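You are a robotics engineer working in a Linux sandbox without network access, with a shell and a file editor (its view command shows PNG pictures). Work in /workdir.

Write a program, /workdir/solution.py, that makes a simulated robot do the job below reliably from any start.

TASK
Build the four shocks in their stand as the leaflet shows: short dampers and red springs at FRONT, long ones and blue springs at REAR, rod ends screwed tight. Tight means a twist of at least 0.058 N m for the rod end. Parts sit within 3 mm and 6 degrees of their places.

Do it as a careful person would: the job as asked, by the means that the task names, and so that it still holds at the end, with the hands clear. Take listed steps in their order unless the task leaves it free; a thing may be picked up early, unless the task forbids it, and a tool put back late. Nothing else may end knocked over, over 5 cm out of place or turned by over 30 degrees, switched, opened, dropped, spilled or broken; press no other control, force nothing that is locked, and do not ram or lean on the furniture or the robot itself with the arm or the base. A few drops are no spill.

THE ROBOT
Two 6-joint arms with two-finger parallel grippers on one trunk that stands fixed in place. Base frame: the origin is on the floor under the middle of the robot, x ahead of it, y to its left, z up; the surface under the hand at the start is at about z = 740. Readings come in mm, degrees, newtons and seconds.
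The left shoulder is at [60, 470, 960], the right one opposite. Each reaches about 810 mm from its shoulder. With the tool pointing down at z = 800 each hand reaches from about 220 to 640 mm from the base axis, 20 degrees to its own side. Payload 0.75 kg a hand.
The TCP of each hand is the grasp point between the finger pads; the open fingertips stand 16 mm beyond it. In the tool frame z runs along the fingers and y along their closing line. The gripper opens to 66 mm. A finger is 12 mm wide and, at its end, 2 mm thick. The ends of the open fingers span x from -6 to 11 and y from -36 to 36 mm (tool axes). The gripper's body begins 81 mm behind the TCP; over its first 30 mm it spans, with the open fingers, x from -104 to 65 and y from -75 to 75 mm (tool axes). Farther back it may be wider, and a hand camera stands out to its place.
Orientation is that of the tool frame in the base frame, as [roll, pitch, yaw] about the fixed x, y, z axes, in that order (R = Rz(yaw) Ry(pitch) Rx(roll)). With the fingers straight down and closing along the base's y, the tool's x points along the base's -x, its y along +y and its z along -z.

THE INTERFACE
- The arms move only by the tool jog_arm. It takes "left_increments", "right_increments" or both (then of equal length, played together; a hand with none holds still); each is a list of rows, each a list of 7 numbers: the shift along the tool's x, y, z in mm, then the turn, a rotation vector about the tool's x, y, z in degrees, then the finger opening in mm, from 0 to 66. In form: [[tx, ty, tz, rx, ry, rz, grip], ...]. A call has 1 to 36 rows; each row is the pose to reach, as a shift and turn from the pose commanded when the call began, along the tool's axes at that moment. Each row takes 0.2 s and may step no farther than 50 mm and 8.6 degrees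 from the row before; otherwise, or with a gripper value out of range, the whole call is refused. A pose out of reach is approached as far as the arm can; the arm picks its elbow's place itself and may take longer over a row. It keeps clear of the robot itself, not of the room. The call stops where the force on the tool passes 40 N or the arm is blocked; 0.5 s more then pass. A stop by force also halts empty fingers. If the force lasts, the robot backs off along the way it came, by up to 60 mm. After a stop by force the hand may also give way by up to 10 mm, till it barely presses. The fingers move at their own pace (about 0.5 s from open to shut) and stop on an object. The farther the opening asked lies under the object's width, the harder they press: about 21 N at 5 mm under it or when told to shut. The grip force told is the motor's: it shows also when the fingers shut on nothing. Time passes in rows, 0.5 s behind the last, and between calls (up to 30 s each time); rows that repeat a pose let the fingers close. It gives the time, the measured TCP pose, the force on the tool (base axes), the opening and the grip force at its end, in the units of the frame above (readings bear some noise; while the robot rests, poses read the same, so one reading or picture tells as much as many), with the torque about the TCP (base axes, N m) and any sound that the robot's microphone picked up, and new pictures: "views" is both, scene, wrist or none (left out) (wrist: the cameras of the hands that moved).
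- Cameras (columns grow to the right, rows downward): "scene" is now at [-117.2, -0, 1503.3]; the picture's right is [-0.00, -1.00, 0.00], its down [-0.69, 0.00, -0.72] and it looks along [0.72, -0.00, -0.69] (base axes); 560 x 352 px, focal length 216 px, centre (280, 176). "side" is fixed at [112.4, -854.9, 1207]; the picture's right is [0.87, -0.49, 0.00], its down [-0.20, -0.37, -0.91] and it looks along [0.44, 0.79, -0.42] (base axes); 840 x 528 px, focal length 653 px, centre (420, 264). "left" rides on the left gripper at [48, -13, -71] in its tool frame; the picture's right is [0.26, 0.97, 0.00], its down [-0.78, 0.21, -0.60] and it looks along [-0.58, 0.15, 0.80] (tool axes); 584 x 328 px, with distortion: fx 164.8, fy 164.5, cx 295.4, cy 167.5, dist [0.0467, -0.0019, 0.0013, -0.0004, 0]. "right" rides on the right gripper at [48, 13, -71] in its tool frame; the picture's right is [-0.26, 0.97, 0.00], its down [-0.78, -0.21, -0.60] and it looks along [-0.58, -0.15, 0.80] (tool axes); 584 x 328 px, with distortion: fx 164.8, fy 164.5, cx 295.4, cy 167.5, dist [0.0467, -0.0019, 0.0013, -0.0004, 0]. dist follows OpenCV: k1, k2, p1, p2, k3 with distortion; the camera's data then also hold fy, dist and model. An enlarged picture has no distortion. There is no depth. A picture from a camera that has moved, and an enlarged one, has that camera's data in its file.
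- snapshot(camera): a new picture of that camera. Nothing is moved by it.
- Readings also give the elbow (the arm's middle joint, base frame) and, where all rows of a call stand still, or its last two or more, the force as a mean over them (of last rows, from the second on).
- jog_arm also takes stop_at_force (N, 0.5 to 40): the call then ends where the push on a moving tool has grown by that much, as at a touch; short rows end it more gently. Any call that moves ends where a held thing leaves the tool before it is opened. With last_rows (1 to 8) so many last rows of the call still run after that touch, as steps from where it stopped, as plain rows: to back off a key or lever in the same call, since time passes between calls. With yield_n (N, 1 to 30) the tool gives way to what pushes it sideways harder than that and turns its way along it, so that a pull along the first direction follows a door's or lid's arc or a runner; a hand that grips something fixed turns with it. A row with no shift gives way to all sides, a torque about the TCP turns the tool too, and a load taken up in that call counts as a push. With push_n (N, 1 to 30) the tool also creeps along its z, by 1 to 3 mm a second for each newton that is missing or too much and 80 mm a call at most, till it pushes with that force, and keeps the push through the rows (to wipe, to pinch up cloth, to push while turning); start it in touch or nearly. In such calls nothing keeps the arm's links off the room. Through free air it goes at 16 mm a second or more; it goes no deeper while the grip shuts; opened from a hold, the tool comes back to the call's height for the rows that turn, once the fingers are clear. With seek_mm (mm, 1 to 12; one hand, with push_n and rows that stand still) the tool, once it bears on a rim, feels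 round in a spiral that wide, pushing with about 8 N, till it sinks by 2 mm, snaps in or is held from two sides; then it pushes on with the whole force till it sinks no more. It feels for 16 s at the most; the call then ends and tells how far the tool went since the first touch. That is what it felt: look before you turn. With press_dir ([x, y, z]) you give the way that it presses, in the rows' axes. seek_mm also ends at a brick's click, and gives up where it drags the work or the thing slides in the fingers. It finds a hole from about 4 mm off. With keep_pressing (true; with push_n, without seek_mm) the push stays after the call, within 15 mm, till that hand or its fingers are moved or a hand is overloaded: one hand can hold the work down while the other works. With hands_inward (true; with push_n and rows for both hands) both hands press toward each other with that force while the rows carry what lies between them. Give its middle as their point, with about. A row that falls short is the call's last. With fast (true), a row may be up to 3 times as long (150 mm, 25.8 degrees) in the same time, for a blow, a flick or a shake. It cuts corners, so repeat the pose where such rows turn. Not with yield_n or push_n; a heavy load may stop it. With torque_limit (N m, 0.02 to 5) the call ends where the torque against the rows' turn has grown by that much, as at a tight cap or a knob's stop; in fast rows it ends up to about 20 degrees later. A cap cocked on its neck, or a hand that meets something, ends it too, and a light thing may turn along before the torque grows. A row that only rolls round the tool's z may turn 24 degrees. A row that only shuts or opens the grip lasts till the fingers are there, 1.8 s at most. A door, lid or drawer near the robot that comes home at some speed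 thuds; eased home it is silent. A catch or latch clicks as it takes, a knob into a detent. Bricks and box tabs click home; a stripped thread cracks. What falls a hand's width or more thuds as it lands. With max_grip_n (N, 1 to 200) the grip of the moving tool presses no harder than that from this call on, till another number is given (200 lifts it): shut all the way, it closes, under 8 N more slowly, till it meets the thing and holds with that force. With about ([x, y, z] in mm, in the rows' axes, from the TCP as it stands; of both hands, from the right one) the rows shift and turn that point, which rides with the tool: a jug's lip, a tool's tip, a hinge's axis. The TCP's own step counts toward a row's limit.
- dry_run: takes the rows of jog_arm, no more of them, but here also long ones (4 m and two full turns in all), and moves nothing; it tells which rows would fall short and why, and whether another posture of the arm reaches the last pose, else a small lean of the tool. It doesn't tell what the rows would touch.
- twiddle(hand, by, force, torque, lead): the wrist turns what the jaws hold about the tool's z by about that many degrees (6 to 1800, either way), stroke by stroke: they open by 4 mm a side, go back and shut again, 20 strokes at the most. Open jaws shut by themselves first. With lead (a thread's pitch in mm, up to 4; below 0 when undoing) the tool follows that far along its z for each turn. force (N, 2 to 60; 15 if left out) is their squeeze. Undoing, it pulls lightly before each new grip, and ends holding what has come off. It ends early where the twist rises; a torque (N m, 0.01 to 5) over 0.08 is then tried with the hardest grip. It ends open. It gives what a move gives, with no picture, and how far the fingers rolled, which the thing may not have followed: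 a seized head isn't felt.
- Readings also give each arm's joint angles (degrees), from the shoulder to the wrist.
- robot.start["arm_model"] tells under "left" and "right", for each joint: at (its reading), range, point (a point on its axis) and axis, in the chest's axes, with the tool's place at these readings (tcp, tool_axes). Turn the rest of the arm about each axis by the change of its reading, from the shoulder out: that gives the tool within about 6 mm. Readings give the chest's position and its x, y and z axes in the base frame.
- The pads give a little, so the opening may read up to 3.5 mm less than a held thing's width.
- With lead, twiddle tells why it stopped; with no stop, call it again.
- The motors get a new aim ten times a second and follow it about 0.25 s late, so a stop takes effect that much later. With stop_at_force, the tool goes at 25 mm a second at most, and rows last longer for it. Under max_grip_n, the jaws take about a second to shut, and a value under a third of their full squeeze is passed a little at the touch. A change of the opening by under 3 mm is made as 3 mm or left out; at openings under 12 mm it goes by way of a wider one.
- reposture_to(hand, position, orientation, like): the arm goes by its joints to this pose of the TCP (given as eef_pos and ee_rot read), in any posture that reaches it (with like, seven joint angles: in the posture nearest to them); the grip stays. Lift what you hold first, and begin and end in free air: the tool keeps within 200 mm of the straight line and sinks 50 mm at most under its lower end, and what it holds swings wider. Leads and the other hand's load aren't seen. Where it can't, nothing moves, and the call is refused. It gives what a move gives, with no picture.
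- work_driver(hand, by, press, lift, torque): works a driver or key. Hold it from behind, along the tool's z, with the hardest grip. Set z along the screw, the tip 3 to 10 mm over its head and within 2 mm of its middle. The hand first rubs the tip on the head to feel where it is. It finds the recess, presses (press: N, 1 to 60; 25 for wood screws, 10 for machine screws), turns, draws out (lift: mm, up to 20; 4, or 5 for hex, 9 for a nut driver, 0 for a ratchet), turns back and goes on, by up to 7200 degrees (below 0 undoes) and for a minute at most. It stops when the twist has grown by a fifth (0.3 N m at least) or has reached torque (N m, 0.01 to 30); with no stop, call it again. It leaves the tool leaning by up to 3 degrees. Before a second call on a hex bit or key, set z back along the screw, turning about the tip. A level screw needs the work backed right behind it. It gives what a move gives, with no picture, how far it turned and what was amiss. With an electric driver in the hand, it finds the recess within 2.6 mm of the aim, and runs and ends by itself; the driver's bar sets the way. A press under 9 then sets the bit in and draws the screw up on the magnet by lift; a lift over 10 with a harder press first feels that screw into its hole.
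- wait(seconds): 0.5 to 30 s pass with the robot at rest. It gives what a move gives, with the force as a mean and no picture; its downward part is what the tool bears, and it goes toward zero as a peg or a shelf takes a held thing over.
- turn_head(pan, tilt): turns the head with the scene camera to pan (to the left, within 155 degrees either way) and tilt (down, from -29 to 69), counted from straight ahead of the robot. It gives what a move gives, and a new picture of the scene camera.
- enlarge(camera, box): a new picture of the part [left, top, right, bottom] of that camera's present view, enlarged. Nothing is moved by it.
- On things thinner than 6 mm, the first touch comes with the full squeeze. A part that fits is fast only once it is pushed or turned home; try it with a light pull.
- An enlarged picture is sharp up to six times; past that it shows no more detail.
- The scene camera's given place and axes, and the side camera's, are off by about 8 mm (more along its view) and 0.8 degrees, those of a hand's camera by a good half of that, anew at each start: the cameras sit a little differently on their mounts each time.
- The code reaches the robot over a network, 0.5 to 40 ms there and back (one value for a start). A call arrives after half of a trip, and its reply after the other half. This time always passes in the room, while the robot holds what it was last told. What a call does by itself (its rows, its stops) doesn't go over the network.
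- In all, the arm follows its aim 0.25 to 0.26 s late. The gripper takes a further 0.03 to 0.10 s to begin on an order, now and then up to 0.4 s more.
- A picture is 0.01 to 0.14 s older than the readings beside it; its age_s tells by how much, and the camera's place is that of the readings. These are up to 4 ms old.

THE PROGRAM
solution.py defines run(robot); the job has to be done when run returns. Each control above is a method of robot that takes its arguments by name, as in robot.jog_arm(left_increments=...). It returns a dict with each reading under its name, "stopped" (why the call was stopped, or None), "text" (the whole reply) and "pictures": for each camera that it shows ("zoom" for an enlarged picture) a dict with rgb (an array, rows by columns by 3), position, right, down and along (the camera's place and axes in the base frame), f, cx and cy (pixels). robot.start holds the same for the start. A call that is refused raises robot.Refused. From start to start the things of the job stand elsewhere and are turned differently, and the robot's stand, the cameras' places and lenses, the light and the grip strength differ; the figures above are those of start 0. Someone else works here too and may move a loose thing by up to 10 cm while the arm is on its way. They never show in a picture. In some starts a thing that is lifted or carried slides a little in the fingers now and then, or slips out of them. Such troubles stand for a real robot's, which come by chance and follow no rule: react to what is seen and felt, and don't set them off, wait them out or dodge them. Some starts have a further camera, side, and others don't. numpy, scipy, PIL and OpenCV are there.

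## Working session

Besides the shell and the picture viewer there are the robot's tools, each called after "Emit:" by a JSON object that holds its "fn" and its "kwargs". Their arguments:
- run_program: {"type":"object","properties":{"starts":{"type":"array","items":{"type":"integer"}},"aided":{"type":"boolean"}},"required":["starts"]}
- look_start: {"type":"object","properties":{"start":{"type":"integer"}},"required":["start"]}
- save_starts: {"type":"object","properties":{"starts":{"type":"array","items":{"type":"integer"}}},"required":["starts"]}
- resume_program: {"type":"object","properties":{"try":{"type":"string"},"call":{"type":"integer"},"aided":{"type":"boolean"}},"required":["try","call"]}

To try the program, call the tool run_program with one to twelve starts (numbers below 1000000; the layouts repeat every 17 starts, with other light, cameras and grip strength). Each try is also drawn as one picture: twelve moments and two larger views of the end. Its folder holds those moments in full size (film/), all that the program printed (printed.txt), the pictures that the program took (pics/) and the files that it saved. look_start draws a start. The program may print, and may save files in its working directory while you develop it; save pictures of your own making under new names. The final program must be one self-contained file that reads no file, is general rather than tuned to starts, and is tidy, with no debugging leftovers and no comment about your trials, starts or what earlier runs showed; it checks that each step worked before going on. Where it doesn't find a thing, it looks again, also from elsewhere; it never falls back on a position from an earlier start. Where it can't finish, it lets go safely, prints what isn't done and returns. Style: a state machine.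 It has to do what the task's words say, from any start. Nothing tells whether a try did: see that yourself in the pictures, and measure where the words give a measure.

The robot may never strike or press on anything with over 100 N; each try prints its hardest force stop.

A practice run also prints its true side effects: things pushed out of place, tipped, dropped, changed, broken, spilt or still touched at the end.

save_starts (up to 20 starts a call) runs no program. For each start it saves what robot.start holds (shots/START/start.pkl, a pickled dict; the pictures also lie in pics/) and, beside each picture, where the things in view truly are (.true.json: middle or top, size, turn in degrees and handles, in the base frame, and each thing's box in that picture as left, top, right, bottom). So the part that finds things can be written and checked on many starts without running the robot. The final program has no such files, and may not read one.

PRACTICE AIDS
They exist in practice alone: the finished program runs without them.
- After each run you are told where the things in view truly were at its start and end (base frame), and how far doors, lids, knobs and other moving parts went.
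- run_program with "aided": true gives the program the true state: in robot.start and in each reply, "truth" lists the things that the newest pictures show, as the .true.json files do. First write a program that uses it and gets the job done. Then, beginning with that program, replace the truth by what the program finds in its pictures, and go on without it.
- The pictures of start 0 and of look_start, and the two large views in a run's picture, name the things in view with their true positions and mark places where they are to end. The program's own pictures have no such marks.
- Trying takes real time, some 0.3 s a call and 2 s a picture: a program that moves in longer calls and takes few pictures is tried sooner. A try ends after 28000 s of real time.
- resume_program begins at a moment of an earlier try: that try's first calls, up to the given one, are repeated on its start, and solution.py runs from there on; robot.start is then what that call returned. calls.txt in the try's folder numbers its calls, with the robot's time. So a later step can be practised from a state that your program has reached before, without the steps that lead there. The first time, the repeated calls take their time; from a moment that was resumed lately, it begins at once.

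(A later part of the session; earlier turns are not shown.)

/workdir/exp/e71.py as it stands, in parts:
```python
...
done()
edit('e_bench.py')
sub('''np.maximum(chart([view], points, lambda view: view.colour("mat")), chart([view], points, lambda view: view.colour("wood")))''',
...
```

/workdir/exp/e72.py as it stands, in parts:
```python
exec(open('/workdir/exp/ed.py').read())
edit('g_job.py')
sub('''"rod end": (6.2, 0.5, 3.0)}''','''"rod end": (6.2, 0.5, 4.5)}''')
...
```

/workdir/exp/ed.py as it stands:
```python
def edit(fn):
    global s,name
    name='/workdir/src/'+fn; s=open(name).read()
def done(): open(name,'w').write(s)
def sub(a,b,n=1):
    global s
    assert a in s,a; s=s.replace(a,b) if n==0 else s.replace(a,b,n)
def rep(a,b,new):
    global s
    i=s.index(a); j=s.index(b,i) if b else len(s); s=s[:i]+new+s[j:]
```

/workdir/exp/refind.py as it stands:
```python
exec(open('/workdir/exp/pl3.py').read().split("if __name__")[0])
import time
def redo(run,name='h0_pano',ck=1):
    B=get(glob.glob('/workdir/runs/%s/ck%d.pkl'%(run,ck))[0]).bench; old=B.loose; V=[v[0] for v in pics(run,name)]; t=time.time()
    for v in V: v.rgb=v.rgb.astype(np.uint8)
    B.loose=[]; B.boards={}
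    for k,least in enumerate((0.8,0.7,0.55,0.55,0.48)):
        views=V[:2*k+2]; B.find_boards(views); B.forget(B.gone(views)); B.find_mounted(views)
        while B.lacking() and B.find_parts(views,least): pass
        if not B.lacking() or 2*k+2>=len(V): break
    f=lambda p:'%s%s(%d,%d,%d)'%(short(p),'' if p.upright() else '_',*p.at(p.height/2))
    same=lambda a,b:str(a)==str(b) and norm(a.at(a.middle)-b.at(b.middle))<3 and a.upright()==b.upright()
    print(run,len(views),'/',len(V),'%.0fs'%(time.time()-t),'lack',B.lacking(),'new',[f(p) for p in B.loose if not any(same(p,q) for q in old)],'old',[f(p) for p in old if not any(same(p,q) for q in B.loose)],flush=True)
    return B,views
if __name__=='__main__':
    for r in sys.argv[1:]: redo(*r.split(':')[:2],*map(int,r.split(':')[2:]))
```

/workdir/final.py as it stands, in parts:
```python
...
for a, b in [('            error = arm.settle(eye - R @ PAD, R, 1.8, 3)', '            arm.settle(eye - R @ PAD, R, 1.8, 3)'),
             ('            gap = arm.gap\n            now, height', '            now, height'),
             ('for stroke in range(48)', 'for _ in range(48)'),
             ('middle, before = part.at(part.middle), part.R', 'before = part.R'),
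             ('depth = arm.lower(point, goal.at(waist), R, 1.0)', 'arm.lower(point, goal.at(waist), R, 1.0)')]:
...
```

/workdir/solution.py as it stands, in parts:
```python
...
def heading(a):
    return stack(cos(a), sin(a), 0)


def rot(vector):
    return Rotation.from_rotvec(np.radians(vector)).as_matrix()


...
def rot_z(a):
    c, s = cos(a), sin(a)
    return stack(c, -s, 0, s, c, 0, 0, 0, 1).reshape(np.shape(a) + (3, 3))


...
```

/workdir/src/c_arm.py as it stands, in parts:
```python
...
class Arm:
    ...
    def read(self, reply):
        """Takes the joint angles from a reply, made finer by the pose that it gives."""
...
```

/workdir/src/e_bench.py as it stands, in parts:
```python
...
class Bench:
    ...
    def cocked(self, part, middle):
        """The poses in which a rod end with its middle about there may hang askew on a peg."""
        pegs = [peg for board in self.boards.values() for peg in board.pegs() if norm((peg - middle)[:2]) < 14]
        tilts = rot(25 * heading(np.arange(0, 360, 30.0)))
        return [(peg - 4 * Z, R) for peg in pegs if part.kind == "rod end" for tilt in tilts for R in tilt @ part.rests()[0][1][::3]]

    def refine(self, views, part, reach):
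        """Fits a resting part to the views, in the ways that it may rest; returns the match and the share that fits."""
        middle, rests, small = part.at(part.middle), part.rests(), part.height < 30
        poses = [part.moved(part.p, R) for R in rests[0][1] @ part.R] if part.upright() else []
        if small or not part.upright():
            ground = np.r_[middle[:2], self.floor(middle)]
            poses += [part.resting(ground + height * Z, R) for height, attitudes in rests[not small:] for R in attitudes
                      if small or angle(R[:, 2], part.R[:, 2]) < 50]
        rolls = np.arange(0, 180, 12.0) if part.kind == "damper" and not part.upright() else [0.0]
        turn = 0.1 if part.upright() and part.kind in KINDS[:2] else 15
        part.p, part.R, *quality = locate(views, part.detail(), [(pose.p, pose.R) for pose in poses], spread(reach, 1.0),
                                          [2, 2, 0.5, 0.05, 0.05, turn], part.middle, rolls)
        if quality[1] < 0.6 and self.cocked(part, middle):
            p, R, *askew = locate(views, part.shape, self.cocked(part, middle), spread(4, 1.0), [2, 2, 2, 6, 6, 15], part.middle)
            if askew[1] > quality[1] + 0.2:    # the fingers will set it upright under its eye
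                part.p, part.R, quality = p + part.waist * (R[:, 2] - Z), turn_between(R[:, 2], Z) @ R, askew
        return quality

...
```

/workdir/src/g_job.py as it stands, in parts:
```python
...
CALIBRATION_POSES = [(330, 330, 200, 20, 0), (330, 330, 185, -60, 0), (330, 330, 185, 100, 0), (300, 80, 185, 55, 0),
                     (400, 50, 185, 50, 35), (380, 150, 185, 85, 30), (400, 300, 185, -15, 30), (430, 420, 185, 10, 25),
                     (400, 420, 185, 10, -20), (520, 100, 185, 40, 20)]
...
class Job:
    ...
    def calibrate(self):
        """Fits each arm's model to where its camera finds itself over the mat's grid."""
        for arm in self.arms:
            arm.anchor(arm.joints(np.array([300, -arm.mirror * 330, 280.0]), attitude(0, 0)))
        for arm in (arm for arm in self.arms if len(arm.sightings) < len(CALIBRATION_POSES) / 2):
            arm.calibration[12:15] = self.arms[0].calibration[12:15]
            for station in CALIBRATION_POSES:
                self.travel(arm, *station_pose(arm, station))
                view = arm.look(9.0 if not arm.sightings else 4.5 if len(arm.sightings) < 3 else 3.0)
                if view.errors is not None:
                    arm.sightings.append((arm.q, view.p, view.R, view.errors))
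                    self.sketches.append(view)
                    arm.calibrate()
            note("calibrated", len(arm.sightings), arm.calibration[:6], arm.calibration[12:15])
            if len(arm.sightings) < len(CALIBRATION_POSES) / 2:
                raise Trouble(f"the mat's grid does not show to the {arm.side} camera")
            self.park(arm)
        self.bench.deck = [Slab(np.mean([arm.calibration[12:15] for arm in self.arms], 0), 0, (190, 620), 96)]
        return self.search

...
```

```bash
cd /workdir; python3 - <<'E'
s=open('final.py').read()
s=s.replace("""             ('            gap = arm.gap\\n            now, height', '            now, height'),\n""","")
open('final.py','w').write(s)
E
python3 final.py; sed -n 1,40p solution.py; awk 'length>130{print FILENAME": "FNR": "$0}' solution.py; grep -n -i -E "note\(|keep\(|trial|start [0-9]|run [0-9]|open\(|debug" solution.py; sed -n 1,124p src/c_arm.py
```

```text
undefined set()
never used ['_', '__init__', '__str__']
lines 2376 longest 133 over 130: 1 over 120: 51
"""Builds the four shocks in their stand: dampers, springs, cups and rod ends, in the leaflet's order.

The hand cameras find themselves over the mat's grid, which calibrates the soft arms, and find the parts by fitting
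their outlines. A planner picks the hand and grasp for each part; the state machine in Job carries that out, checks
each step by picture, finger gap, depth or twist, and takes stock anew after any trouble.
"""
import copy
import itertools
from collections import namedtuple

import cv2
import numpy as np
from scipy import ndimage
from scipy.optimize import least_squares
from scipy.spatial import cKDTree
from scipy.spatial.transform import Rotation

# World frame: mm and degrees, z = 0 on the mat, x and y along the mat's printed grid.
X, Y, Z = np.eye(3)
GRID = 50.0
MAT_HEIGHT = 740.0


class Trouble(Exception):
    """A step did not work out; the state machine takes stock and tries again."""


# ---------------------------------------------------------------- geometry

def norm(v):
    return np.linalg.norm(v, axis=-1)


def unit(v):
    v = np.asarray(v, float)
    return v / np.maximum(norm(v), 1e-9)[..., None]


def sin(a):
    return np.sin(np.radians(a))
solution.py: 1438:         return [(peg - 4 * Z, R) for peg in pegs if part.kind == "rod end" for tilt in tilts for R in tilt @ part.rests()[0][1][::3]]
# ---------------------------------------------------------------- arms

LIGHT_GRIP, FULL_GRIP = 7.0, 200.0    # N
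EMPTY = 1.0    # shut fingers with a smaller gap hold nothing


class Arm:
    """One arm: its kinematics, their calibration, and moves that allow for the joints' friction.

    Joint vectors hold waist, shoulder, elbow, forearm roll, wrist pitch and wrist roll.
    """

    # Standard errors of the joint zeros, the camera's seat, the base's place, the links' flex and the base's tilt.
    DOUBT = np.r_[[3.0] * 6, [4.0] * 3, [0.5] * 3, 50.0, 50.0, 10.0, [1.0] * 3, 0.3, 0.3]
    # Per joint: lag = sag + sag per load + direction * (play + play per load), and how far each term is in doubt.
    FRICTION = np.array([[0, 0, 0.15, 0], [0, -1.65, 0.15, 1.15], [0, -0.3, 0.2, 0.2],
                         [0, -0.8, 0.2, 0.1], [0, -0.3, 0.2, 0.1], [0, 0, 0.2, 0]])
    FRICTION_DOUBT = np.outer([0.05, 0.3, 0.15, 0.12, 0.12, 0.08], [0.7, 1.0, 0.5, 0.7])

    def __init__(self, robot, side):
        self.robot, self.side = robot, side
        start = robot.start
        model = start["arm_model"][side]
        used = [0, 1, 3, 4, 5, 6]
        shoulder, elbow, wrist = np.array(model["point"])[[1, 3, 5]]
        self.shoulder = shoulder + start["chest position"]
        self.lengths = norm(np.array([elbow - shoulder, wrist - elbow, model["tcp"] - wrist]))
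        bend = angle(elbow - shoulder, Z) * np.sign((elbow - shoulder)[:2] @ (wrist - shoulder)[:2]) - model["at"][1]
        self.mirror = model["axis"][0][2]
        self.signs = np.array([self.mirror, 1, 1, self.mirror, 1, self.mirror])
        self.zeros = np.array([0, bend, -bend, 0, 0, 0])
        self.limits = np.array(model["range"])[used] + self.zeros[:, None]
        self.limits[2, 0], self.limits[4, 0] = 4.0, 2.0
        self.used = used
        self.calibration = np.zeros(len(self.DOUBT))
        self.sightings = []
        self.held, self.adrift = None, True
        self.drift = np.zeros(6)
        self.read(start)
        self.aim = self.forward(self.q)
        self.grip, self.force = self.gap, FULL_GRIP
        camera, (p, R) = View(start["pictures"][side]), self.aim
        self.camera_seat = R.T @ (camera.p - p), R.T @ camera.R
        self.friction = self.FRICTION.copy()
        self.friction_doubt = np.array([np.diag(row ** 2) for row in self.FRICTION_DOUBT])

    # --- kinematics as the motors read them

    def chain(self, q):
        upper = rot_z(q[..., 0]) @ rot_y(q[..., 1])
        fore = upper @ rot_y(q[..., 2])
        R = fore @ rot_z(q[..., 3]) @ rot_y(q[..., 4]) @ rot_z(q[..., 5])
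        elbow = self.shoulder + self.lengths[0] * upper[..., 2]
        wrist = elbow + self.lengths[1] * fore[..., 2]
        return elbow, wrist, wrist + self.lengths[2] * R[..., 2], R

    def forward(self, q):
        return self.chain(q)[2:]

    def inverse(self, p, R):
        a, b, c = self.lengths
        d = p - c * R[..., 2] - self.shoulder
        elbow = np.degrees(np.arccos(np.clip((dot(d, d) - a * a - b * b) / (2 * a * b), -1, 1)))
        waist = atan2(d[..., 1], d[..., 0])
        shoulder = atan2(norm(d[..., :2]), d[..., 2]) - atan2(b * sin(elbow), a + b * cos(elbow))
        M = (rot_z(waist) @ rot_y(shoulder + elbow)).mT @ R
        return stack(waist, shoulder, elbow, atan2(M[..., 1, 2], M[..., 0, 2]),
                     atan2(norm(M[..., :2, 2]), M[..., 2, 2]), atan2(M[..., 2, 1], -M[..., 2, 0]))

    def load(self, q):
        """Gravity's lever on each joint, about 1 at full stretch."""
        elbow, wrist, p, R = self.chain(q)
        out, middle, moment = heading(q[..., 0]), (wrist + p) / 2, np.cross(R[..., 2], -Z)
        return stack(0, dot(middle - self.shoulder, out) / 600, dot(middle - elbow, out) / 350,
                     dot(moment, unit(wrist - elbow)), dot(moment, (R @ rot_z(-q[..., 5]))[..., 1]), 0)

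    # --- calibrated kinematics

    def flex(self, q, c):
        return c[:6] + np.r_[0, c[15], c[16], c[17], c[17], 0] * self.load(q)

    def to_world(self, p, c):
        return self.shoulder + (p - self.shoulder) @ rot([c[18], c[19], 0]).T + c[12:15] - MAT_HEIGHT * Z

    def model_pose(self, q, c):
        p, R = self.forward(q + self.flex(q, c))
        return self.to_world(p, c), rot([c[18], c[19], 0]) @ R

    def camera_in_tool(self, c=None):
        c = self.calibration if c is None else c
        return self.camera_seat[0] + c[6:9], rot(c[9:12]) @ self.camera_seat[1]

    def pose(self):
        """The hand's true pose in the world."""
        p, R = self.model_pose(self.q, self.calibration)
        return p + self.drift[:3], rot(self.drift[3:]) @ R

    def camera(self):
        (p, R), (seat, axes) = self.pose(), self.camera_in_tool()
        return p + R @ seat, R @ axes

    def joints(self, p, R):
        """The joint readings at which the hand truly has this pose."""
        c = self.calibration
        tilt = rot([c[18], c[19], 0]).T
        place = self.shoulder + (p - self.drift[:3] + MAT_HEIGHT * Z - c[12:15] - self.shoulder) @ tilt.T
        q = self.inverse(place, tilt @ rot(-self.drift[3:]) @ R)
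        return q - self.flex(q - c[:6], c)

    def links(self, q):
        """Points along the arm's two links, in the world."""
        elbow, wrist = self.chain(q)[:2]
        return self.to_world(np.r_[np.linspace(self.shoulder, elbow, 6), np.linspace(elbow, wrist, 8)], self.calibration)

    def margin(self, q):
        """Degrees left to the nearest joint limit or singular posture."""
        return np.minimum(q - self.limits[:, 0], self.limits[:, 1] - q).min(-1)

    def calibrate(self):
        def misfit(c):
            seat, axes = self.camera_in_tool(c)
            rows = [c / self.DOUBT]
            for q, seen_p, seen_R, errors in self.sightings:
                p, R = self.model_pose(q, c)
```

```bash
cd /workdir; python3 - <<'E'
exec(open('/workdir/exp/ed.py').read())
edit('g_job.py')
sub('for arm in (arm for arm in self.arms if len(arm.sightings) < len(CALIBRATION_POSES) / 2):','for arm in self.arms:')
done()
edit('e_bench.py')
rep('''        tilts = rot(25 * heading''','''    def refine''','''        tilts, spins = rot(25 * heading(np.arange(0, 360, 30.0))), rot_z(np.arange(0, 180, 45.0))
        return [(peg - 4 * Z, tilt @ spin) for peg in pegs if part.kind == "rod end" for tilt in tilts for spin in spins]

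''')
done()
E
python3 exp/refind.py 089_start167:h1_pano:2; python3 final.py; cp solution.py keep/final090.py; cp -r src keep/src090
```

```text
089_start167 6 / 10 9s lack 0 new ['d(605,222,61)', 'D(602,174,69)', 'e(523,-188,27)'] old ['d(617,188,61)']
undefined set()
never used ['_', '__init__', '__str__']
lines 2376 longest 130 over 130: 0 over 120: 51
```

Emit:
{"fn": "run_program", "kwargs": {"starts": [165,167,168,169,170,171,172,173,174,175,176,177]}}

```text
start 165: the program ran to its end; ended at 3231 s after 2725 calls; force stops 0; side effects: none; picture: runs/090_start165/film.png
truly, at the start (base frame, mm): short damper middle [568.0, 147.0, 801.0], turned -97.0 degrees; red spring middle [466.0, 200.0, 769.0], turned 94.0 degrees; spring cup middle [369.0, -395.0, 747.0], turned -72.0 degrees; short damper middle [564.0, 243.0, 801.0], turned -90.0 degrees; red spring middle [567.0, 418.0, 769.0], turned 130.0 degrees; spring cup middle [399.0, 3.0, 747.0], turned -110.0 degrees; long damper middle [566.0, 195.0, 809.0], turned -83.0 degrees; blue spring middle [348.0, 76.0, 777.0], turned 47.0 degrees; spring cup middle [498.0, -188.0, 747.0], turned 66.0 degrees; long damper middle [569.0, 100.0, 809.0], turned -76.0 degrees; blue spring middle [514.0, 329.0, 777.0], turned 152.0 degrees; spring cup middle [417.0, -321.0, 747.0], turned -69.0 degrees; rod end middle [586.0, -163.0, 745.0], turned -162.0 degrees; rod end middle [593.0, -242.0, 766.0], turned -94.0 degrees; rod end middle [575.0, -294.0, 759.0], turned -6.0 degrees; rod end middle [562.0, -367.0, 745.0], turned 19.0 degrees
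truly, at the end (base frame, mm): short damper middle [505.0, 28.0, 805.0], turned -91.0 degrees; red spring middle [505.0, 27.0, 814.0], turned -149.0 degrees; spring cup middle [505.0, 28.0, 846.0], turned 151.0 degrees; short damper middle [505.0, 84.0, 805.0], turned -90.0 degrees; red spring middle [505.0, 84.0, 814.0], turned 90.0 degrees; spring cup middle [505.0, 84.0, 846.0], turned -113.0 degrees; long damper middle [505.0, -28.0, 813.0], turned -92.0 degrees; blue spring middle [504.0, -84.0, 822.0], turned 34.0 degrees; spring cup middle [505.0, -84.0, 862.0], turned 50.0 degrees; long damper middle [505.0, -84.0, 813.0], turned -91.0 degrees; blue spring middle [505.0, -28.0, 822.0], turned -108.0 degrees; spring cup middle [505.0, -28.0, 862.0], turned -175.0 degrees; rod end middle [505.0, -28.0, 881.0], turned 54.0 degrees; rod end middle [505.0, -84.0, 881.0], turned -95.0 degrees; rod end middle [505.0, 28.0, 865.0], turned 4.0 degrees; rod end middle [505.0, 84.0, 865.0], turned 150.0 degrees

start 167: the program ran to its end; ended at 3421 s after 2949 calls; force stops 0; side effects: none; picture: runs/090_start167/film.png
truly, at the start (base frame, mm): short damper middle [606.0, 223.0, 801.0], turned -102.0 degrees; red spring middle [405.0, 235.0, 769.0], turned -50.0 degrees; spring cup middle [441.0, -3.0, 747.0], turned 111.0 degrees; short damper middle [611.0, 319.0, 801.0], turned -95.0 degrees; red spring middle [541.0, 408.0, 769.0], turned -47.0 degrees; spring cup middle [368.0, 30.0, 747.0], turned 40.0 degrees; long damper middle [609.0, 271.0, 809.0], turned -88.0 degrees; blue spring middle [528.0, 207.0, 777.0], turned 27.0 degrees; spring cup middle [614.0, -119.0, 747.0], turned -18.0 degrees; long damper middle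 [603.0, 175.0, 809.0], turned -81.0 degrees; blue spring middle [349.0, 176.0, 777.0], turned 84.0 degrees; spring cup middle [405.0, -244.0, 747.0], turned -101.0 degrees; rod end middle [535.0, -191.0, 766.0], turned -118.0 degrees; rod end middle [536.0, -237.0, 759.0], turned -170.0 degrees; rod end middle [512.0, -272.0, 766.0], turned -98.0 degrees; rod end middle [591.0, -396.0, 745.0], turned 81.0 degrees
truly, at the end (base frame, mm): short damper middle [505.0, 28.0, 805.0], turned -92.0 degrees; red spring middle [505.0, 27.0, 814.0], turned 86.0 degrees; spring cup middle [505.0, -84.0, 862.0], turned 88.0 degrees; short damper middle [505.0, 84.0, 805.0], turned -91.0 degrees; red spring middle [504.0, 84.0, 814.0], turned -59.0 degrees; spring cup middle [505.0, 84.0, 846.0], turned 59.0 degrees; long damper middle [505.0, -28.0, 813.0], turned -94.0 degrees; blue spring middle [505.0, -84.0, 822.0], turned 101.0 degrees; spring cup middle [505.0, -28.0, 862.0], turned -43.0 degrees; long damper middle [505.0, -84.0, 813.0], turned -92.0 degrees; blue spring middle [505.0, -28.0, 822.0], turned -16.0 degrees; spring cup middle [505.0, 28.0, 846.0], turned -5.0 degrees; rod end middle [505.0, 84.0, 865.0], turned -13.0 degrees; rod end middle [505.0, 28.0, 865.0], turned -43.0 degrees; rod end middle [505.0, -84.0, 881.0], turned -127.0 degrees; rod end middle [505.0, -28.0, 881.0], turned 111.0 degrees

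start 168: the program ran to its end; ended at 3260 s after 2761 calls; force stops 0; side effects: none; picture: runs/090_start168/film.png
truly, at the start (base frame, mm): short damper middle [569.0, 220.0, 801.0], turned -111.0 degrees; red spring middle [445.0, 241.0, 769.0], turned -101.0 degrees; spring cup middle [574.0, -54.0, 747.0], turned 89.0 degrees; short damper middle [589.0, 314.0, 801.0], turned -104.0 degrees; red spring middle [480.0, 347.0, 769.0], turned -9.0 degrees; spring cup middle [435.0, -254.0, 747.0], turned -145.0 degrees; long damper middle [579.0, 267.0, 809.0], turned -97.0 degrees; blue spring middle [348.0, 80.0, 777.0], turned 37.0 degrees; spring cup middle [481.0, -306.0, 747.0], turned -163.0 degrees; long damper middle [558.0, 173.0, 809.0], turned -90.0 degrees; blue spring middle [409.0, 158.0, 777.0], turned 114.0 degrees; spring cup middle [363.0, -373.0, 747.0], turned -34.0 degrees; rod end middle [570.0, -168.0, 745.0], turned 71.0 degrees; rod end middle [588.0, -320.0, 766.0], turned -94.0 degrees; rod end middle [587.0, -362.0, 766.0], turned -84.0 degrees; rod end middle [586.0, -404.0, 766.0], turned -74.0 degrees
truly, at the end (base frame, mm): short damper middle [505.0, 34.0, 805.0], turned -91.0 degrees; red spring middle [504.0, 34.0, 814.0], turned -30.0 degrees; spring cup middle [505.0, -78.0, 862.0], turned 78.0 degrees; short damper middle [505.0, -22.0, 805.0], turned -90.0 degrees; red spring middle [505.0, -21.0, 814.0], turned 111.0 degrees; spring cup middle [505.0, -21.0, 846.0], turned -44.0 degrees; long damper middle [505.0, -78.0, 813.0], turned -94.0 degrees; blue spring middle [505.0, -78.0, 822.0], turned -10.0 degrees; spring cup middle [505.0, -134.0, 862.0], turned -99.0 degrees; long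 damper middle [505.0, -134.0, 813.0], turned -91.0 degrees; blue spring middle [505.0, -134.0, 822.0], turned 169.0 degrees; spring cup middle [505.0, 35.0, 846.0], turned 146.0 degrees; rod end middle [505.0, 34.0, 865.0], turned -5.0 degrees; rod end middle [505.0, -78.0, 881.0], turned -69.0 degrees; rod end middle [505.0, -134.0, 881.0], turned -110.0 degrees; rod end middle [505.0, -22.0, 865.0], turned -133.0 degrees

start 169: the program ran to its end; ended at 3237 s after 2774 calls; force stops 0; side effects: none; picture: runs/090_start169/film.png
truly, at the start (base frame, mm): short damper middle [563.0, 230.0, 801.0], turned -110.0 degrees; red spring middle [383.0, 235.0, 769.0], turned -79.0 degrees; spring cup middle [459.0, -351.0, 747.0], turned -62.0 degrees; short damper middle [582.0, 325.0, 801.0], turned -103.0 degrees; red spring middle [500.0, 396.0, 769.0], turned -14.0 degrees; spring cup middle [535.0, -193.0, 747.0], turned -132.0 degrees; long damper middle [572.0, 277.0, 809.0], turned -96.0 degrees; blue spring middle [377.0, 136.0, 777.0], turned 45.0 degrees; spring cup middle [406.0, 7.0, 747.0], turned 88.0 degrees; long damper middle [553.0, 183.0, 809.0], turned -89.0 degrees; blue spring middle [417.0, 189.0, 777.0], turned 112.0 degrees; spring cup middle [710.0, -220.0, 747.0], turned -35.0 degrees; rod end middle [588.0, -82.0, 745.0], turned 66.0 degrees; rod end middle [570.0, -293.0, 766.0], turned -81.0 degrees; rod end middle [578.0, -334.0, 766.0], turned -71.0 degrees; rod end middle [602.0, -371.0, 759.0], turned 120.0 degrees
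truly, at the end (base frame, mm): short damper middle [505.0, 84.0, 805.0], turned -92.0 degrees; red spring middle [505.0, 28.0, 814.0], turned 78.0 degrees; spring cup middle [505.0, 84.0, 846.0], turned 151.0 degrees; short damper middle [505.0, 28.0, 805.0], turned -90.0 degrees; red spring middle [505.0, 84.0, 814.0], turned -26.0 degrees; spring cup middle [505.0, -28.0, 862.0], turned -168.0 degrees; long damper middle [505.0, -28.0, 813.0], turned -92.0 degrees; blue spring middle [504.0, -28.0, 822.0], turned -24.0 degrees; spring cup middle [505.0, -84.0, 862.0], turned 73.0 degrees; long damper middle [505.0, -84.0, 813.0], turned -92.0 degrees; blue spring middle [505.0, -85.0, 822.0], turned 166.0 degrees; spring cup middle [504.0, 29.0, 846.0], turned -15.0 degrees; rod end middle [505.0, 84.0, 865.0], turned -172.0 degrees; rod end middle [505.0, -84.0, 881.0], turned -122.0 degrees; rod end middle [505.0, -28.0, 881.0], turned -89.0 degrees; rod end middle [505.0, 28.0, 865.0], turned -1.0 degrees

start 170: the program ran to its end; ended at 4504 s after 4121 calls; force stops 0; side effects: none; picture: runs/090_start170/film.png
truly, at the start (base frame, mm): short damper middle [596.0, 191.0, 801.0], turned -100.0 degrees; red spring middle [484.0, 224.0, 769.0], turned -122.0 degrees; spring cup middle [481.0, -481.0, 747.0], turned -16.0 degrees; short damper middle [597.0, 287.0, 801.0], turned -93.0 degrees; red spring middle [359.0, 242.0, 769.0], turned -51.0 degrees; spring cup middle [553.0, -75.0, 747.0], turned 103.0 degrees; long damper middle [596.0, 239.0, 809.0], turned -86.0 degrees; blue spring middle [400.0, 164.0, 777.0], turned 67.0 degrees; spring cup middle [305.0, -265.0, 747.0], turned -77.0 degrees; long damper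 middle [595.0, 143.0, 809.0], turned -79.0 degrees; blue spring middle [509.0, 155.0, 777.0], turned 105.0 degrees; spring cup middle [447.0, -57.0, 747.0], turned -5.0 degrees; rod end middle [545.0, -289.0, 766.0], turned -97.0 degrees; rod end middle [549.0, -331.0, 766.0], turned -87.0 degrees; rod end middle [553.0, -373.0, 766.0], turned -77.0 degrees; rod end middle [578.0, -476.0, 745.0], turned -148.0 degrees
truly, at the end (base frame, mm): short damper middle [505.0, 34.0, 805.0], turned -91.0 degrees; red spring middle [505.0, 33.0, 814.0], turned -69.0 degrees; spring cup middle [505.0, -135.0, 862.0], turned 63.0 degrees; short damper middle [505.0, -22.0, 805.0], turned -90.0 degrees; red spring middle [505.0, -22.0, 814.0], turned 109.0 degrees; spring cup middle [505.0, -78.0, 862.0], turned 143.0 degrees; long damper middle [505.0, -78.0, 813.0], turned -91.0 degrees; blue spring middle [504.0, -78.0, 822.0], turned 110.0 degrees; spring cup middle [505.0, -22.0, 846.0], turned 14.0 degrees; long damper middle [505.0, -134.0, 813.0], turned -92.0 degrees; blue spring middle [505.0, -134.0, 822.0], turned 65.0 degrees; spring cup middle [505.0, 33.0, 846.0], turned 109.0 degrees; rod end middle [505.0, -78.0, 881.0], turned -108.0 degrees; rod end middle [505.0, -134.0, 881.0], turned -109.0 degrees; rod end middle [505.0, -22.0, 865.0], turned -125.0 degrees; rod end middle [505.0, 34.0, 865.0], turned -47.0 degrees
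Trouble in place: the long damper has slid too far in the fingers.
Trouble in place: the short damper has slid too far in the fingers.
Trouble in pick: the short damper is not where it was.
Trouble in pick: the short damper is not where it was.
Trouble in pick: the short damper is not where it was.
Trouble in pick: the short damper is not where it was.
Trouble in pick: the short damper is not where it was.
Trouble in pick: the short damper is not where it was.
Trouble in pick: the short damper is not where it was.

start 171: the program ran to its end; ended at 3184 s after 2736 calls; force stops 0; side effects: none; picture: runs/090_start171/film.png
truly, at the start (base frame, mm): short damper middle [596.0, 293.0, 801.0], turned -102.0 degrees; red spring middle [441.0, 344.0, 769.0], turned -120.0 degrees; spring cup middle [392.0, -359.0, 747.0], turned -53.0 degrees; short damper middle [600.0, 389.0, 801.0], turned -95.0 degrees; red spring middle [374.0, 322.0, 769.0], turned -57.0 degrees; spring cup middle [597.0, -228.0, 747.0], turned -47.0 degrees; long damper middle [598.0, 341.0, 809.0], turned -88.0 degrees; blue spring middle [344.0, 189.0, 777.0], turned 20.0 degrees; spring cup middle [602.0, 122.0, 747.0], turned -13.0 degrees; long damper middle [594.0, 245.0, 809.0], turned -81.0 degrees; blue spring middle [425.0, 288.0, 777.0], turned -10.0 degrees; spring cup middle [417.0, -38.0, 747.0], turned 115.0 degrees; rod end middle [522.0, -143.0, 766.0], turned -97.0 degrees; rod end middle [526.0, -185.0, 766.0], turned -87.0 degrees; rod end middle [512.0, -223.0, 759.0], turned -139.0 degrees; rod end middle [516.0, -313.0, 745.0], turned 177.0 degrees
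truly, at the end (base frame, mm): short damper middle [505.0, 78.0, 805.0], turned -92.0 degrees; red spring middle [504.0, 134.0, 814.0], turned -31.0 degrees; spring cup middle [505.0, 22.0, 862.0], turned 174.0 degrees; short damper middle [505.0, 134.0, 805.0], turned -94.0 degrees; red spring middle [505.0, 78.0, 814.0], turned 84.0 degrees; spring cup middle [505.0, -34.0, 862.0], turned -46.0 degrees; long damper middle [505.0, 22.0, 813.0], turned -92.0 degrees; blue spring middle [504.0, -34.0, 822.0], turned 47.0 degrees; spring cup middle [505.0, 134.0, 846.0], turned 53.0 degrees; long damper middle [505.0, -34.0, 813.0], turned -90.0 degrees; blue spring middle [505.0, 22.0, 822.0], turned 52.0 degrees; spring cup middle [505.0, 78.0, 846.0], turned 142.0 degrees; rod end middle [505.0, 22.0, 881.0], turned -90.0 degrees; rod end middle [505.0, -34.0, 881.0], turned -119.0 degrees; rod end middle [505.0, 78.0, 865.0], turned 129.0 degrees; rod end middle [505.0, 134.0, 865.0], turned 120.0 degrees

start 172: the program ran to its end; ended at 3028 s after 2655 calls; force stops 0; side effects: none; picture: runs/090_start172/film.png
truly, at the start (base frame, mm): short damper middle [579.0, 208.0, 801.0], turned -92.0 degrees; red spring middle [384.0, 177.0, 769.0], turned -61.0 degrees; spring cup middle [573.0, 73.0, 747.0], turned 161.0 degrees; short damper middle [567.0, 303.0, 801.0], turned -85.0 degrees; red spring middle [529.0, 420.0, 769.0], turned 0.0 degrees; spring cup middle [566.0, -348.0, 747.0], turned 82.0 degrees; long damper middle [573.0, 255.0, 809.0], turned -78.0 degrees; blue spring middle [450.0, 200.0, 777.0], turned 44.0 degrees; spring cup middle [317.0, -309.0, 747.0], turned 107.0 degrees; long damper middle [585.0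, 160.0, 809.0], turned -71.0 degrees; blue spring middle [351.0, 360.0, 777.0], turned 151.0 degrees; spring cup middle [449.0, -130.0, 747.0], turned -70.0 degrees; rod end middle [632.0, -136.0, 759.0], turned -139.0 degrees; rod end middle [627.0, -195.0, 766.0], turned -96.0 degrees; rod end middle [624.0, -237.0, 766.0], turned -86.0 degrees; rod end middle [619.0, -311.0, 747.0], turned 170.0 degrees
truly, at the end (base frame, mm): short damper middle [505.0, 134.0, 805.0], turned -94.0 degrees; red spring middle [505.0, 77.0, 814.0], turned -62.0 degrees; spring cup middle [505.0, 22.0, 862.0], turned 123.0 degrees; short damper middle [505.0, 78.0, 805.0], turned -90.0 degrees; red spring middle [505.0, 135.0, 814.0], turned 7.0 degrees; spring cup middle [505.0, 78.0, 846.0], turned 58.0 degrees; long damper middle [505.0, -34.0, 813.0], turned -93.0 degrees; blue spring middle [505.0, 22.0, 822.0], turned 2.0 degrees; spring cup middle [505.0, 134.0, 846.0], turned -151.0 degrees; long damper middle [505.0, 22.0, 813.0], turned -90.0 degrees; blue spring middle [505.0, -35.0, 822.0], turned 12.0 degrees; spring cup middle [505.0, -35.0, 862.0], turned -94.0 degrees; rod end middle [505.0, 134.0, 865.0], turned -180.0 degrees; rod end middle [505.0, -34.0, 881.0], turned -89.0 degrees; rod end middle [505.0, 78.0, 865.0], turned -20.0 degrees; rod end middle [677.0, 49.0, 745.0], turned 167.0 degrees
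Trouble in screw: the rod end is not between the fingers.
Not done: shock 3 from the front lacks its rod end.

start 173: the program ran to its end; ended at 2728 s after 2664 calls; force stops 0; side effects: none; picture: runs/090_start173/film.png
truly, at the start (base frame, mm): short damper middle [605.0, 248.0, 801.0], turned -100.0 degrees; red spring middle [645.0, 128.0, 769.0], turned -111.0 degrees; spring cup middle [712.0, -239.0, 747.0], turned 115.0 degrees; short damper middle [606.0, 344.0, 801.0], turned -93.0 degrees; red spring middle [503.0, 310.0, 769.0], turned 16.0 degrees; spring cup middle [496.0, 50.0, 747.0], turned 97.0 degrees; long damper middle [605.0, 296.0, 809.0], turned -86.0 degrees; blue spring middle [425.0, 101.0, 777.0], turned 51.0 degrees; spring cup middle [389.0, -129.0, 747.0], turned 166.0 degrees; long damper middle [604.0, 200.0, 809.0], turned -79.0 degrees; blue spring middle [468.0, 249.0, 777.0], turned 110.0 degrees; spring cup middle [518.0, -366.0, 747.0], turned 93.0 degrees; rod end middle [573.0, -176.0, 766.0], turned -80.0 degrees; rod end middle [597.0, -200.0, 759.0], turned 76.0 degrees; rod end middle [631.0, -299.0, 759.0], turned -52.0 degrees; rod end middle [625.0, -433.0, 745.0], turned 135.0 degrees
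truly, at the end (base frame, mm): short damper middle [555.0, 84.0, 805.0], turned -94.0 degrees; red spring middle [555.0, 83.0, 814.0], turned -9.0 degrees; spring cup middle [339.0, -169.0, 752.0], turned 155.0 degrees; short damper middle [555.0, 28.0, 805.0], turned -92.0 degrees; red spring middle [555.0, 28.0, 814.0], turned 144.0 degrees; spring cup middle [555.0, 84.0, 846.0], turned 169.0 degrees; long damper middle [555.0, -84.0, 813.0], turned -89.0 degrees; blue spring middle [555.0, -85.0, 822.0], turned 53.0 degrees; spring cup middle [555.0, -84.0, 862.0], turned 110.0 degrees; long damper middle [315.0, -212.0, 753.0], turned 0.0 degrees; blue spring middle [320.0, -205.0, 752.0], turned -29.0 degrees; spring cup middle [555.0, 28.0, 846.0], turned 0.0 degrees; rod end middle [555.0, -84.0, 881.0], turned -135.0 degrees; rod end middle [350.0, -149.0, 751.0], turned 151.0 degrees; rod end middle [632.0, -299.0, 759.0], turned -51.0 degrees; rod end middle [555.0, 84.0, 865.0], turned 12.0 degrees
Trouble in place: the rod end does not go home.
Not done: shock 2 from the front lacks its rod end.
Not done: shock 3 from the front lacks its damper, spring, cup, rod end.

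start 174: the program ran to its end; ended at 3355 s after 2843 calls; force stops 0; side effects: none; picture: runs/090_start174/film.png
truly, at the start (base frame, mm): short damper middle [558.0, 305.0, 801.0], turned -107.0 degrees; red spring middle [455.0, 241.0, 769.0], turned -96.0 degrees; spring cup middle [752.0, -324.0, 747.0], turned -158.0 degrees; short damper middle [571.0, 400.0, 801.0], turned -100.0 degrees; red spring middle [446.0, 366.0, 769.0], turned -53.0 degrees; spring cup middle [408.0, -44.0, 747.0], turned 144.0 degrees; long damper middle [564.0, 353.0, 809.0], turned -93.0 degrees; blue spring middle [376.0, 173.0, 777.0], turned 156.0 degrees; spring cup middle [561.0, 25.0, 747.0], turned -175.0 degrees; long damper middle [551.0, 258.0, 809.0], turned -86.0 degrees; blue spring middle [437.0, 304.0, 777.0], turned 113.0 degrees; spring cup middle [582.0, -346.0, 747.0], turned -107.0 degrees; rod end middle [577.0, -62.0, 745.0], turned 161.0 degrees; rod end middle [576.0, -85.0, 745.0], turned -108.0 degrees; rod end middle [509.0, -242.0, 766.0], turned -52.0 degrees; rod end middle [530.0, -278.0, 766.0], turned -42.0 degrees
truly, at the end (base frame, mm): short damper middle [505.0, 134.0, 805.0], turned -91.0 degrees; red spring middle [505.0, 134.0, 814.0], turned -50.0 degrees; spring cup middle [505.0, 22.0, 862.0], turned -122.0 degrees; short damper middle [505.0, 78.0, 805.0], turned -92.0 degrees; red spring middle [505.0, 78.0, 814.0], turned 18.0 degrees; spring cup middle [505.0, 134.0, 846.0], turned -173.0 degrees; long damper middle [505.0, 22.0, 813.0], turned -94.0 degrees; blue spring middle [505.0, 22.0, 822.0], turned -149.0 degrees; spring cup middle [505.0, 78.0, 846.0], turned 126.0 degrees; long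 damper middle [505.0, -34.0, 813.0], turned -90.0 degrees; blue spring middle [504.0, -34.0, 822.0], turned -102.0 degrees; spring cup middle [505.0, -34.0, 862.0], turned -39.0 degrees; rod end middle [505.0, 22.0, 881.0], turned -58.0 degrees; rod end middle [505.0, 134.0, 865.0], turned 171.0 degrees; rod end middle [505.0, 78.0, 865.0], turned -58.0 degrees; rod end middle [505.0, -34.0, 881.0], turned -94.0 degrees

start 175: the program ran to its end; ended at 3091 s after 2624 calls; force stops 0; side effects: none; picture: runs/090_start175/film.png
truly, at the start (base frame, mm): short damper middle [585.0, 357.0, 801.0], turned -91.0 degrees; red spring middle [439.0, 236.0, 769.0], turned 78.0 degrees; spring cup middle [498.0, -60.0, 747.0], turned 93.0 degrees; short damper middle [572.0, 452.0, 801.0], turned -84.0 degrees; red spring middle [377.0, 372.0, 769.0], turned -39.0 degrees; spring cup middle [476.0, -146.0, 747.0], turned 128.0 degrees; long damper middle [578.0, 405.0, 809.0], turned -77.0 degrees; blue spring middle [391.0, 185.0, 777.0], turned 170.0 degrees; spring cup middle [326.0, 25.0, 747.0], turned 74.0 degrees; long damper middle [591.0, 310.0, 809.0], turned -70.0 degrees; blue spring middle [471.0, 393.0, 777.0], turned 84.0 degrees; spring cup middle [409.0, 54.0, 747.0], turned 172.0 degrees; rod end middle [586.0, -134.0, 766.0], turned -98.0 degrees; rod end middle [589.0, -176.0, 766.0], turned -88.0 degrees; rod end middle [592.0, -218.0, 766.0], turned -78.0 degrees; rod end middle [595.0, -260.0, 766.0], turned -68.0 degrees
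truly, at the end (base frame, mm): short damper middle [505.0, 184.0, 805.0], turned -94.0 degrees; red spring middle [505.0, 184.0, 814.0], turned 82.0 degrees; spring cup middle [505.0, 16.0, 862.0], turned 11.0 degrees; short damper middle [505.0, 128.0, 805.0], turned -92.0 degrees; red spring middle [505.0, 128.0, 814.0], turned 87.0 degrees; spring cup middle [505.0, 184.0, 846.0], turned 141.0 degrees; long damper middle [505.0, 16.0, 813.0], turned -94.0 degrees; blue spring middle [504.0, 72.0, 822.0], turned -115.0 degrees; spring cup middle [505.0, 128.0, 846.0], turned 145.0 degrees; long damper middle [505.0, 72.0, 813.0], turned -92.0 degrees; blue spring middle [505.0, 16.0, 822.0], turned 165.0 degrees; spring cup middle [505.0, 72.0, 862.0], turned -119.0 degrees; rod end middle [505.0, 16.0, 881.0], turned -68.0 degrees; rod end middle [505.0, 184.0, 865.0], turned 10.0 degrees; rod end middle [505.0, 128.0, 865.0], turned -11.0 degrees; rod end middle [505.0, 72.0, 881.0], turned -26.0 degrees

start 176: the program ran to its end; ended at 3500 s after 3030 calls; force stops 0; side effects: none; picture: runs/090_start176/film.png
truly, at the start (base frame, mm): short damper middle [586.0, 290.0, 801.0], turned -98.0 degrees; red spring middle [507.0, 216.0, 769.0], turned -60.0 degrees; spring cup middle [445.0, 44.0, 747.0], turned -109.0 degrees; short damper middle [585.0, 386.0, 801.0], turned -91.0 degrees; red spring middle [505.0, 410.0, 769.0], turned 6.0 degrees; spring cup middle [571.0, -100.0, 747.0], turned 92.0 degrees; long damper middle [586.0, 338.0, 809.0], turned -84.0 degrees; blue spring middle [566.0, 143.0, 777.0], turned 72.0 degrees; spring cup middle [502.0, -365.0, 747.0], turned -138.0 degrees; long damper middle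 [587.0, 242.0, 809.0], turned -77.0 degrees; blue spring middle [556.0, 187.0, 777.0], turned 96.0 degrees; spring cup middle [561.0, -223.0, 747.0], turned 30.0 degrees; rod end middle [575.0, -165.0, 745.0], turned -156.0 degrees; rod end middle [712.0, -204.0, 759.0], turned -8.0 degrees; rod end middle [692.0, -248.0, 766.0], turned -120.0 degrees; rod end middle [574.0, -355.0, 745.0], turned 47.0 degrees
truly, at the end (base frame, mm): short damper middle [505.0, 84.0, 805.0], turned -91.0 degrees; red spring middle [505.0, 84.0, 814.0], turned -47.0 degrees; spring cup middle [505.0, -28.0, 862.0], turned -100.0 degrees; short damper middle [505.0, 28.0, 805.0], turned -94.0 degrees; red spring middle [505.0, 27.0, 814.0], turned 146.0 degrees; spring cup middle [505.0, 84.0, 846.0], turned 78.0 degrees; long damper middle [505.0, -28.0, 813.0], turned -91.0 degrees; blue spring middle [505.0, -28.0, 822.0], turned 114.0 degrees; spring cup middle [505.0, 27.0, 846.0], turned -4.0 degrees; long damper middle [505.0, -84.0, 813.0], turned -92.0 degrees; blue spring middle [504.0, -84.0, 822.0], turned 168.0 degrees; spring cup middle [505.0, -85.0, 862.0], turned 48.0 degrees; rod end middle [505.0, 84.0, 865.0], turned 149.0 degrees; rod end middle [505.0, 28.0, 865.0], turned 15.0 degrees; rod end middle [505.0, -84.0, 881.0], turned 52.0 degrees; rod end middle [505.0, -28.0, 881.0], turned 67.0 degrees

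start 177: the program ran to its end; ended at 3268 s after 2730 calls; force stops 0; side effects: none; picture: runs/090_start177/film.png
truly, at the start (base frame, mm): short damper middle [598.0, 239.0, 801.0], turned -91.0 degrees; red spring middle [522.0, 267.0, 769.0], turned -67.0 degrees; spring cup middle [329.0, -97.0, 747.0], turned -126.0 degrees; short damper middle [584.0, 334.0, 801.0], turned -84.0 degrees; red spring middle [409.0, 357.0, 769.0], turned -47.0 degrees; spring cup middle [610.0, 57.0, 747.0], turned 163.0 degrees; long damper middle [591.0, 287.0, 809.0], turned -77.0 degrees; blue spring middle [387.0, 135.0, 777.0], turned 64.0 degrees; spring cup middle [596.0, -66.0, 747.0], turned 43.0 degrees; long damper middle [605.0, 192.0, 809.0], turned -70.0 degrees; blue spring middle [357.0, 257.0, 777.0], turned 121.0 degrees; spring cup middle [444.0, -12.0, 747.0], turned 38.0 degrees; rod end middle [642.0, -85.0, 747.0], turned -50.0 degrees; rod end middle [578.0, -235.0, 759.0], turned 104.0 degrees; rod end middle [542.0, -266.0, 759.0], turned -98.0 degrees; rod end middle [526.0, -294.0, 766.0], turned -99.0 degrees
truly, at the end (base frame, mm): short damper middle [505.0, 134.0, 805.0], turned -92.0 degrees; red spring middle [506.0, 134.0, 814.0], turned -93.0 degrees; spring cup middle [505.0, 78.0, 846.0], turned -47.0 degrees; short damper middle [505.0, 78.0, 805.0], turned -92.0 degrees; red spring middle [505.0, 78.0, 814.0], turned -64.0 degrees; spring cup middle [505.0, 134.0, 846.0], turned -159.0 degrees; long damper middle [505.0, -34.0, 813.0], turned -92.0 degrees; blue spring middle [504.0, -34.0, 822.0], turned 55.0 degrees; spring cup middle [505.0, 22.0, 862.0], turned 51.0 degrees; long damper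 middle [505.0, 22.0, 813.0], turned -94.0 degrees; blue spring middle [505.0, 21.0, 822.0], turned -4.0 degrees; spring cup middle [505.0, -34.0, 862.0], turned 32.0 degrees; rod end middle [505.0, 78.0, 865.0], turned -171.0 degrees; rod end middle [505.0, 22.0, 881.0], turned 10.0 degrees; rod end middle [505.0, 134.0, 865.0], turned 168.0 degrees; rod end middle [505.0, -34.0, 881.0], turned -103.0 degrees
```

```bash
cd /workdir; for s in 172 173; do echo == $s; cat runs/090_start$s/printed.txt; ls runs/090_start$s/pics | wc -l; tail -2 runs/090_start$s/calls.txt; done; ls runs/090_start173/film; cmp solution.py keep/final090.py && echo same
```

```text
== 172
Trouble in screw: the rod end is not between the fingers.
Not done: shock 3 from the front lacks its rod end.
1120
2654 3023.4 s jog_arm
2655 3028.1 s jog_arm
== 173
Trouble in place: the rod end does not go home.
Not done: shock 2 from the front lacks its rod end.
Not done: shock 3 from the front lacks its damper, spring, cup, rod end.
1910
2663 2723.4 s jog_arm
2664 2727.7 s jog_arm
00_0s.png
01_58s.png
02_114s.png
03_260s.png
04_418s.png
05_637s.png
06_882s.png
07_1090s.png
08_1340s.png
09_1828s.png
10_2248s.png
11_2728s.png
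same
```

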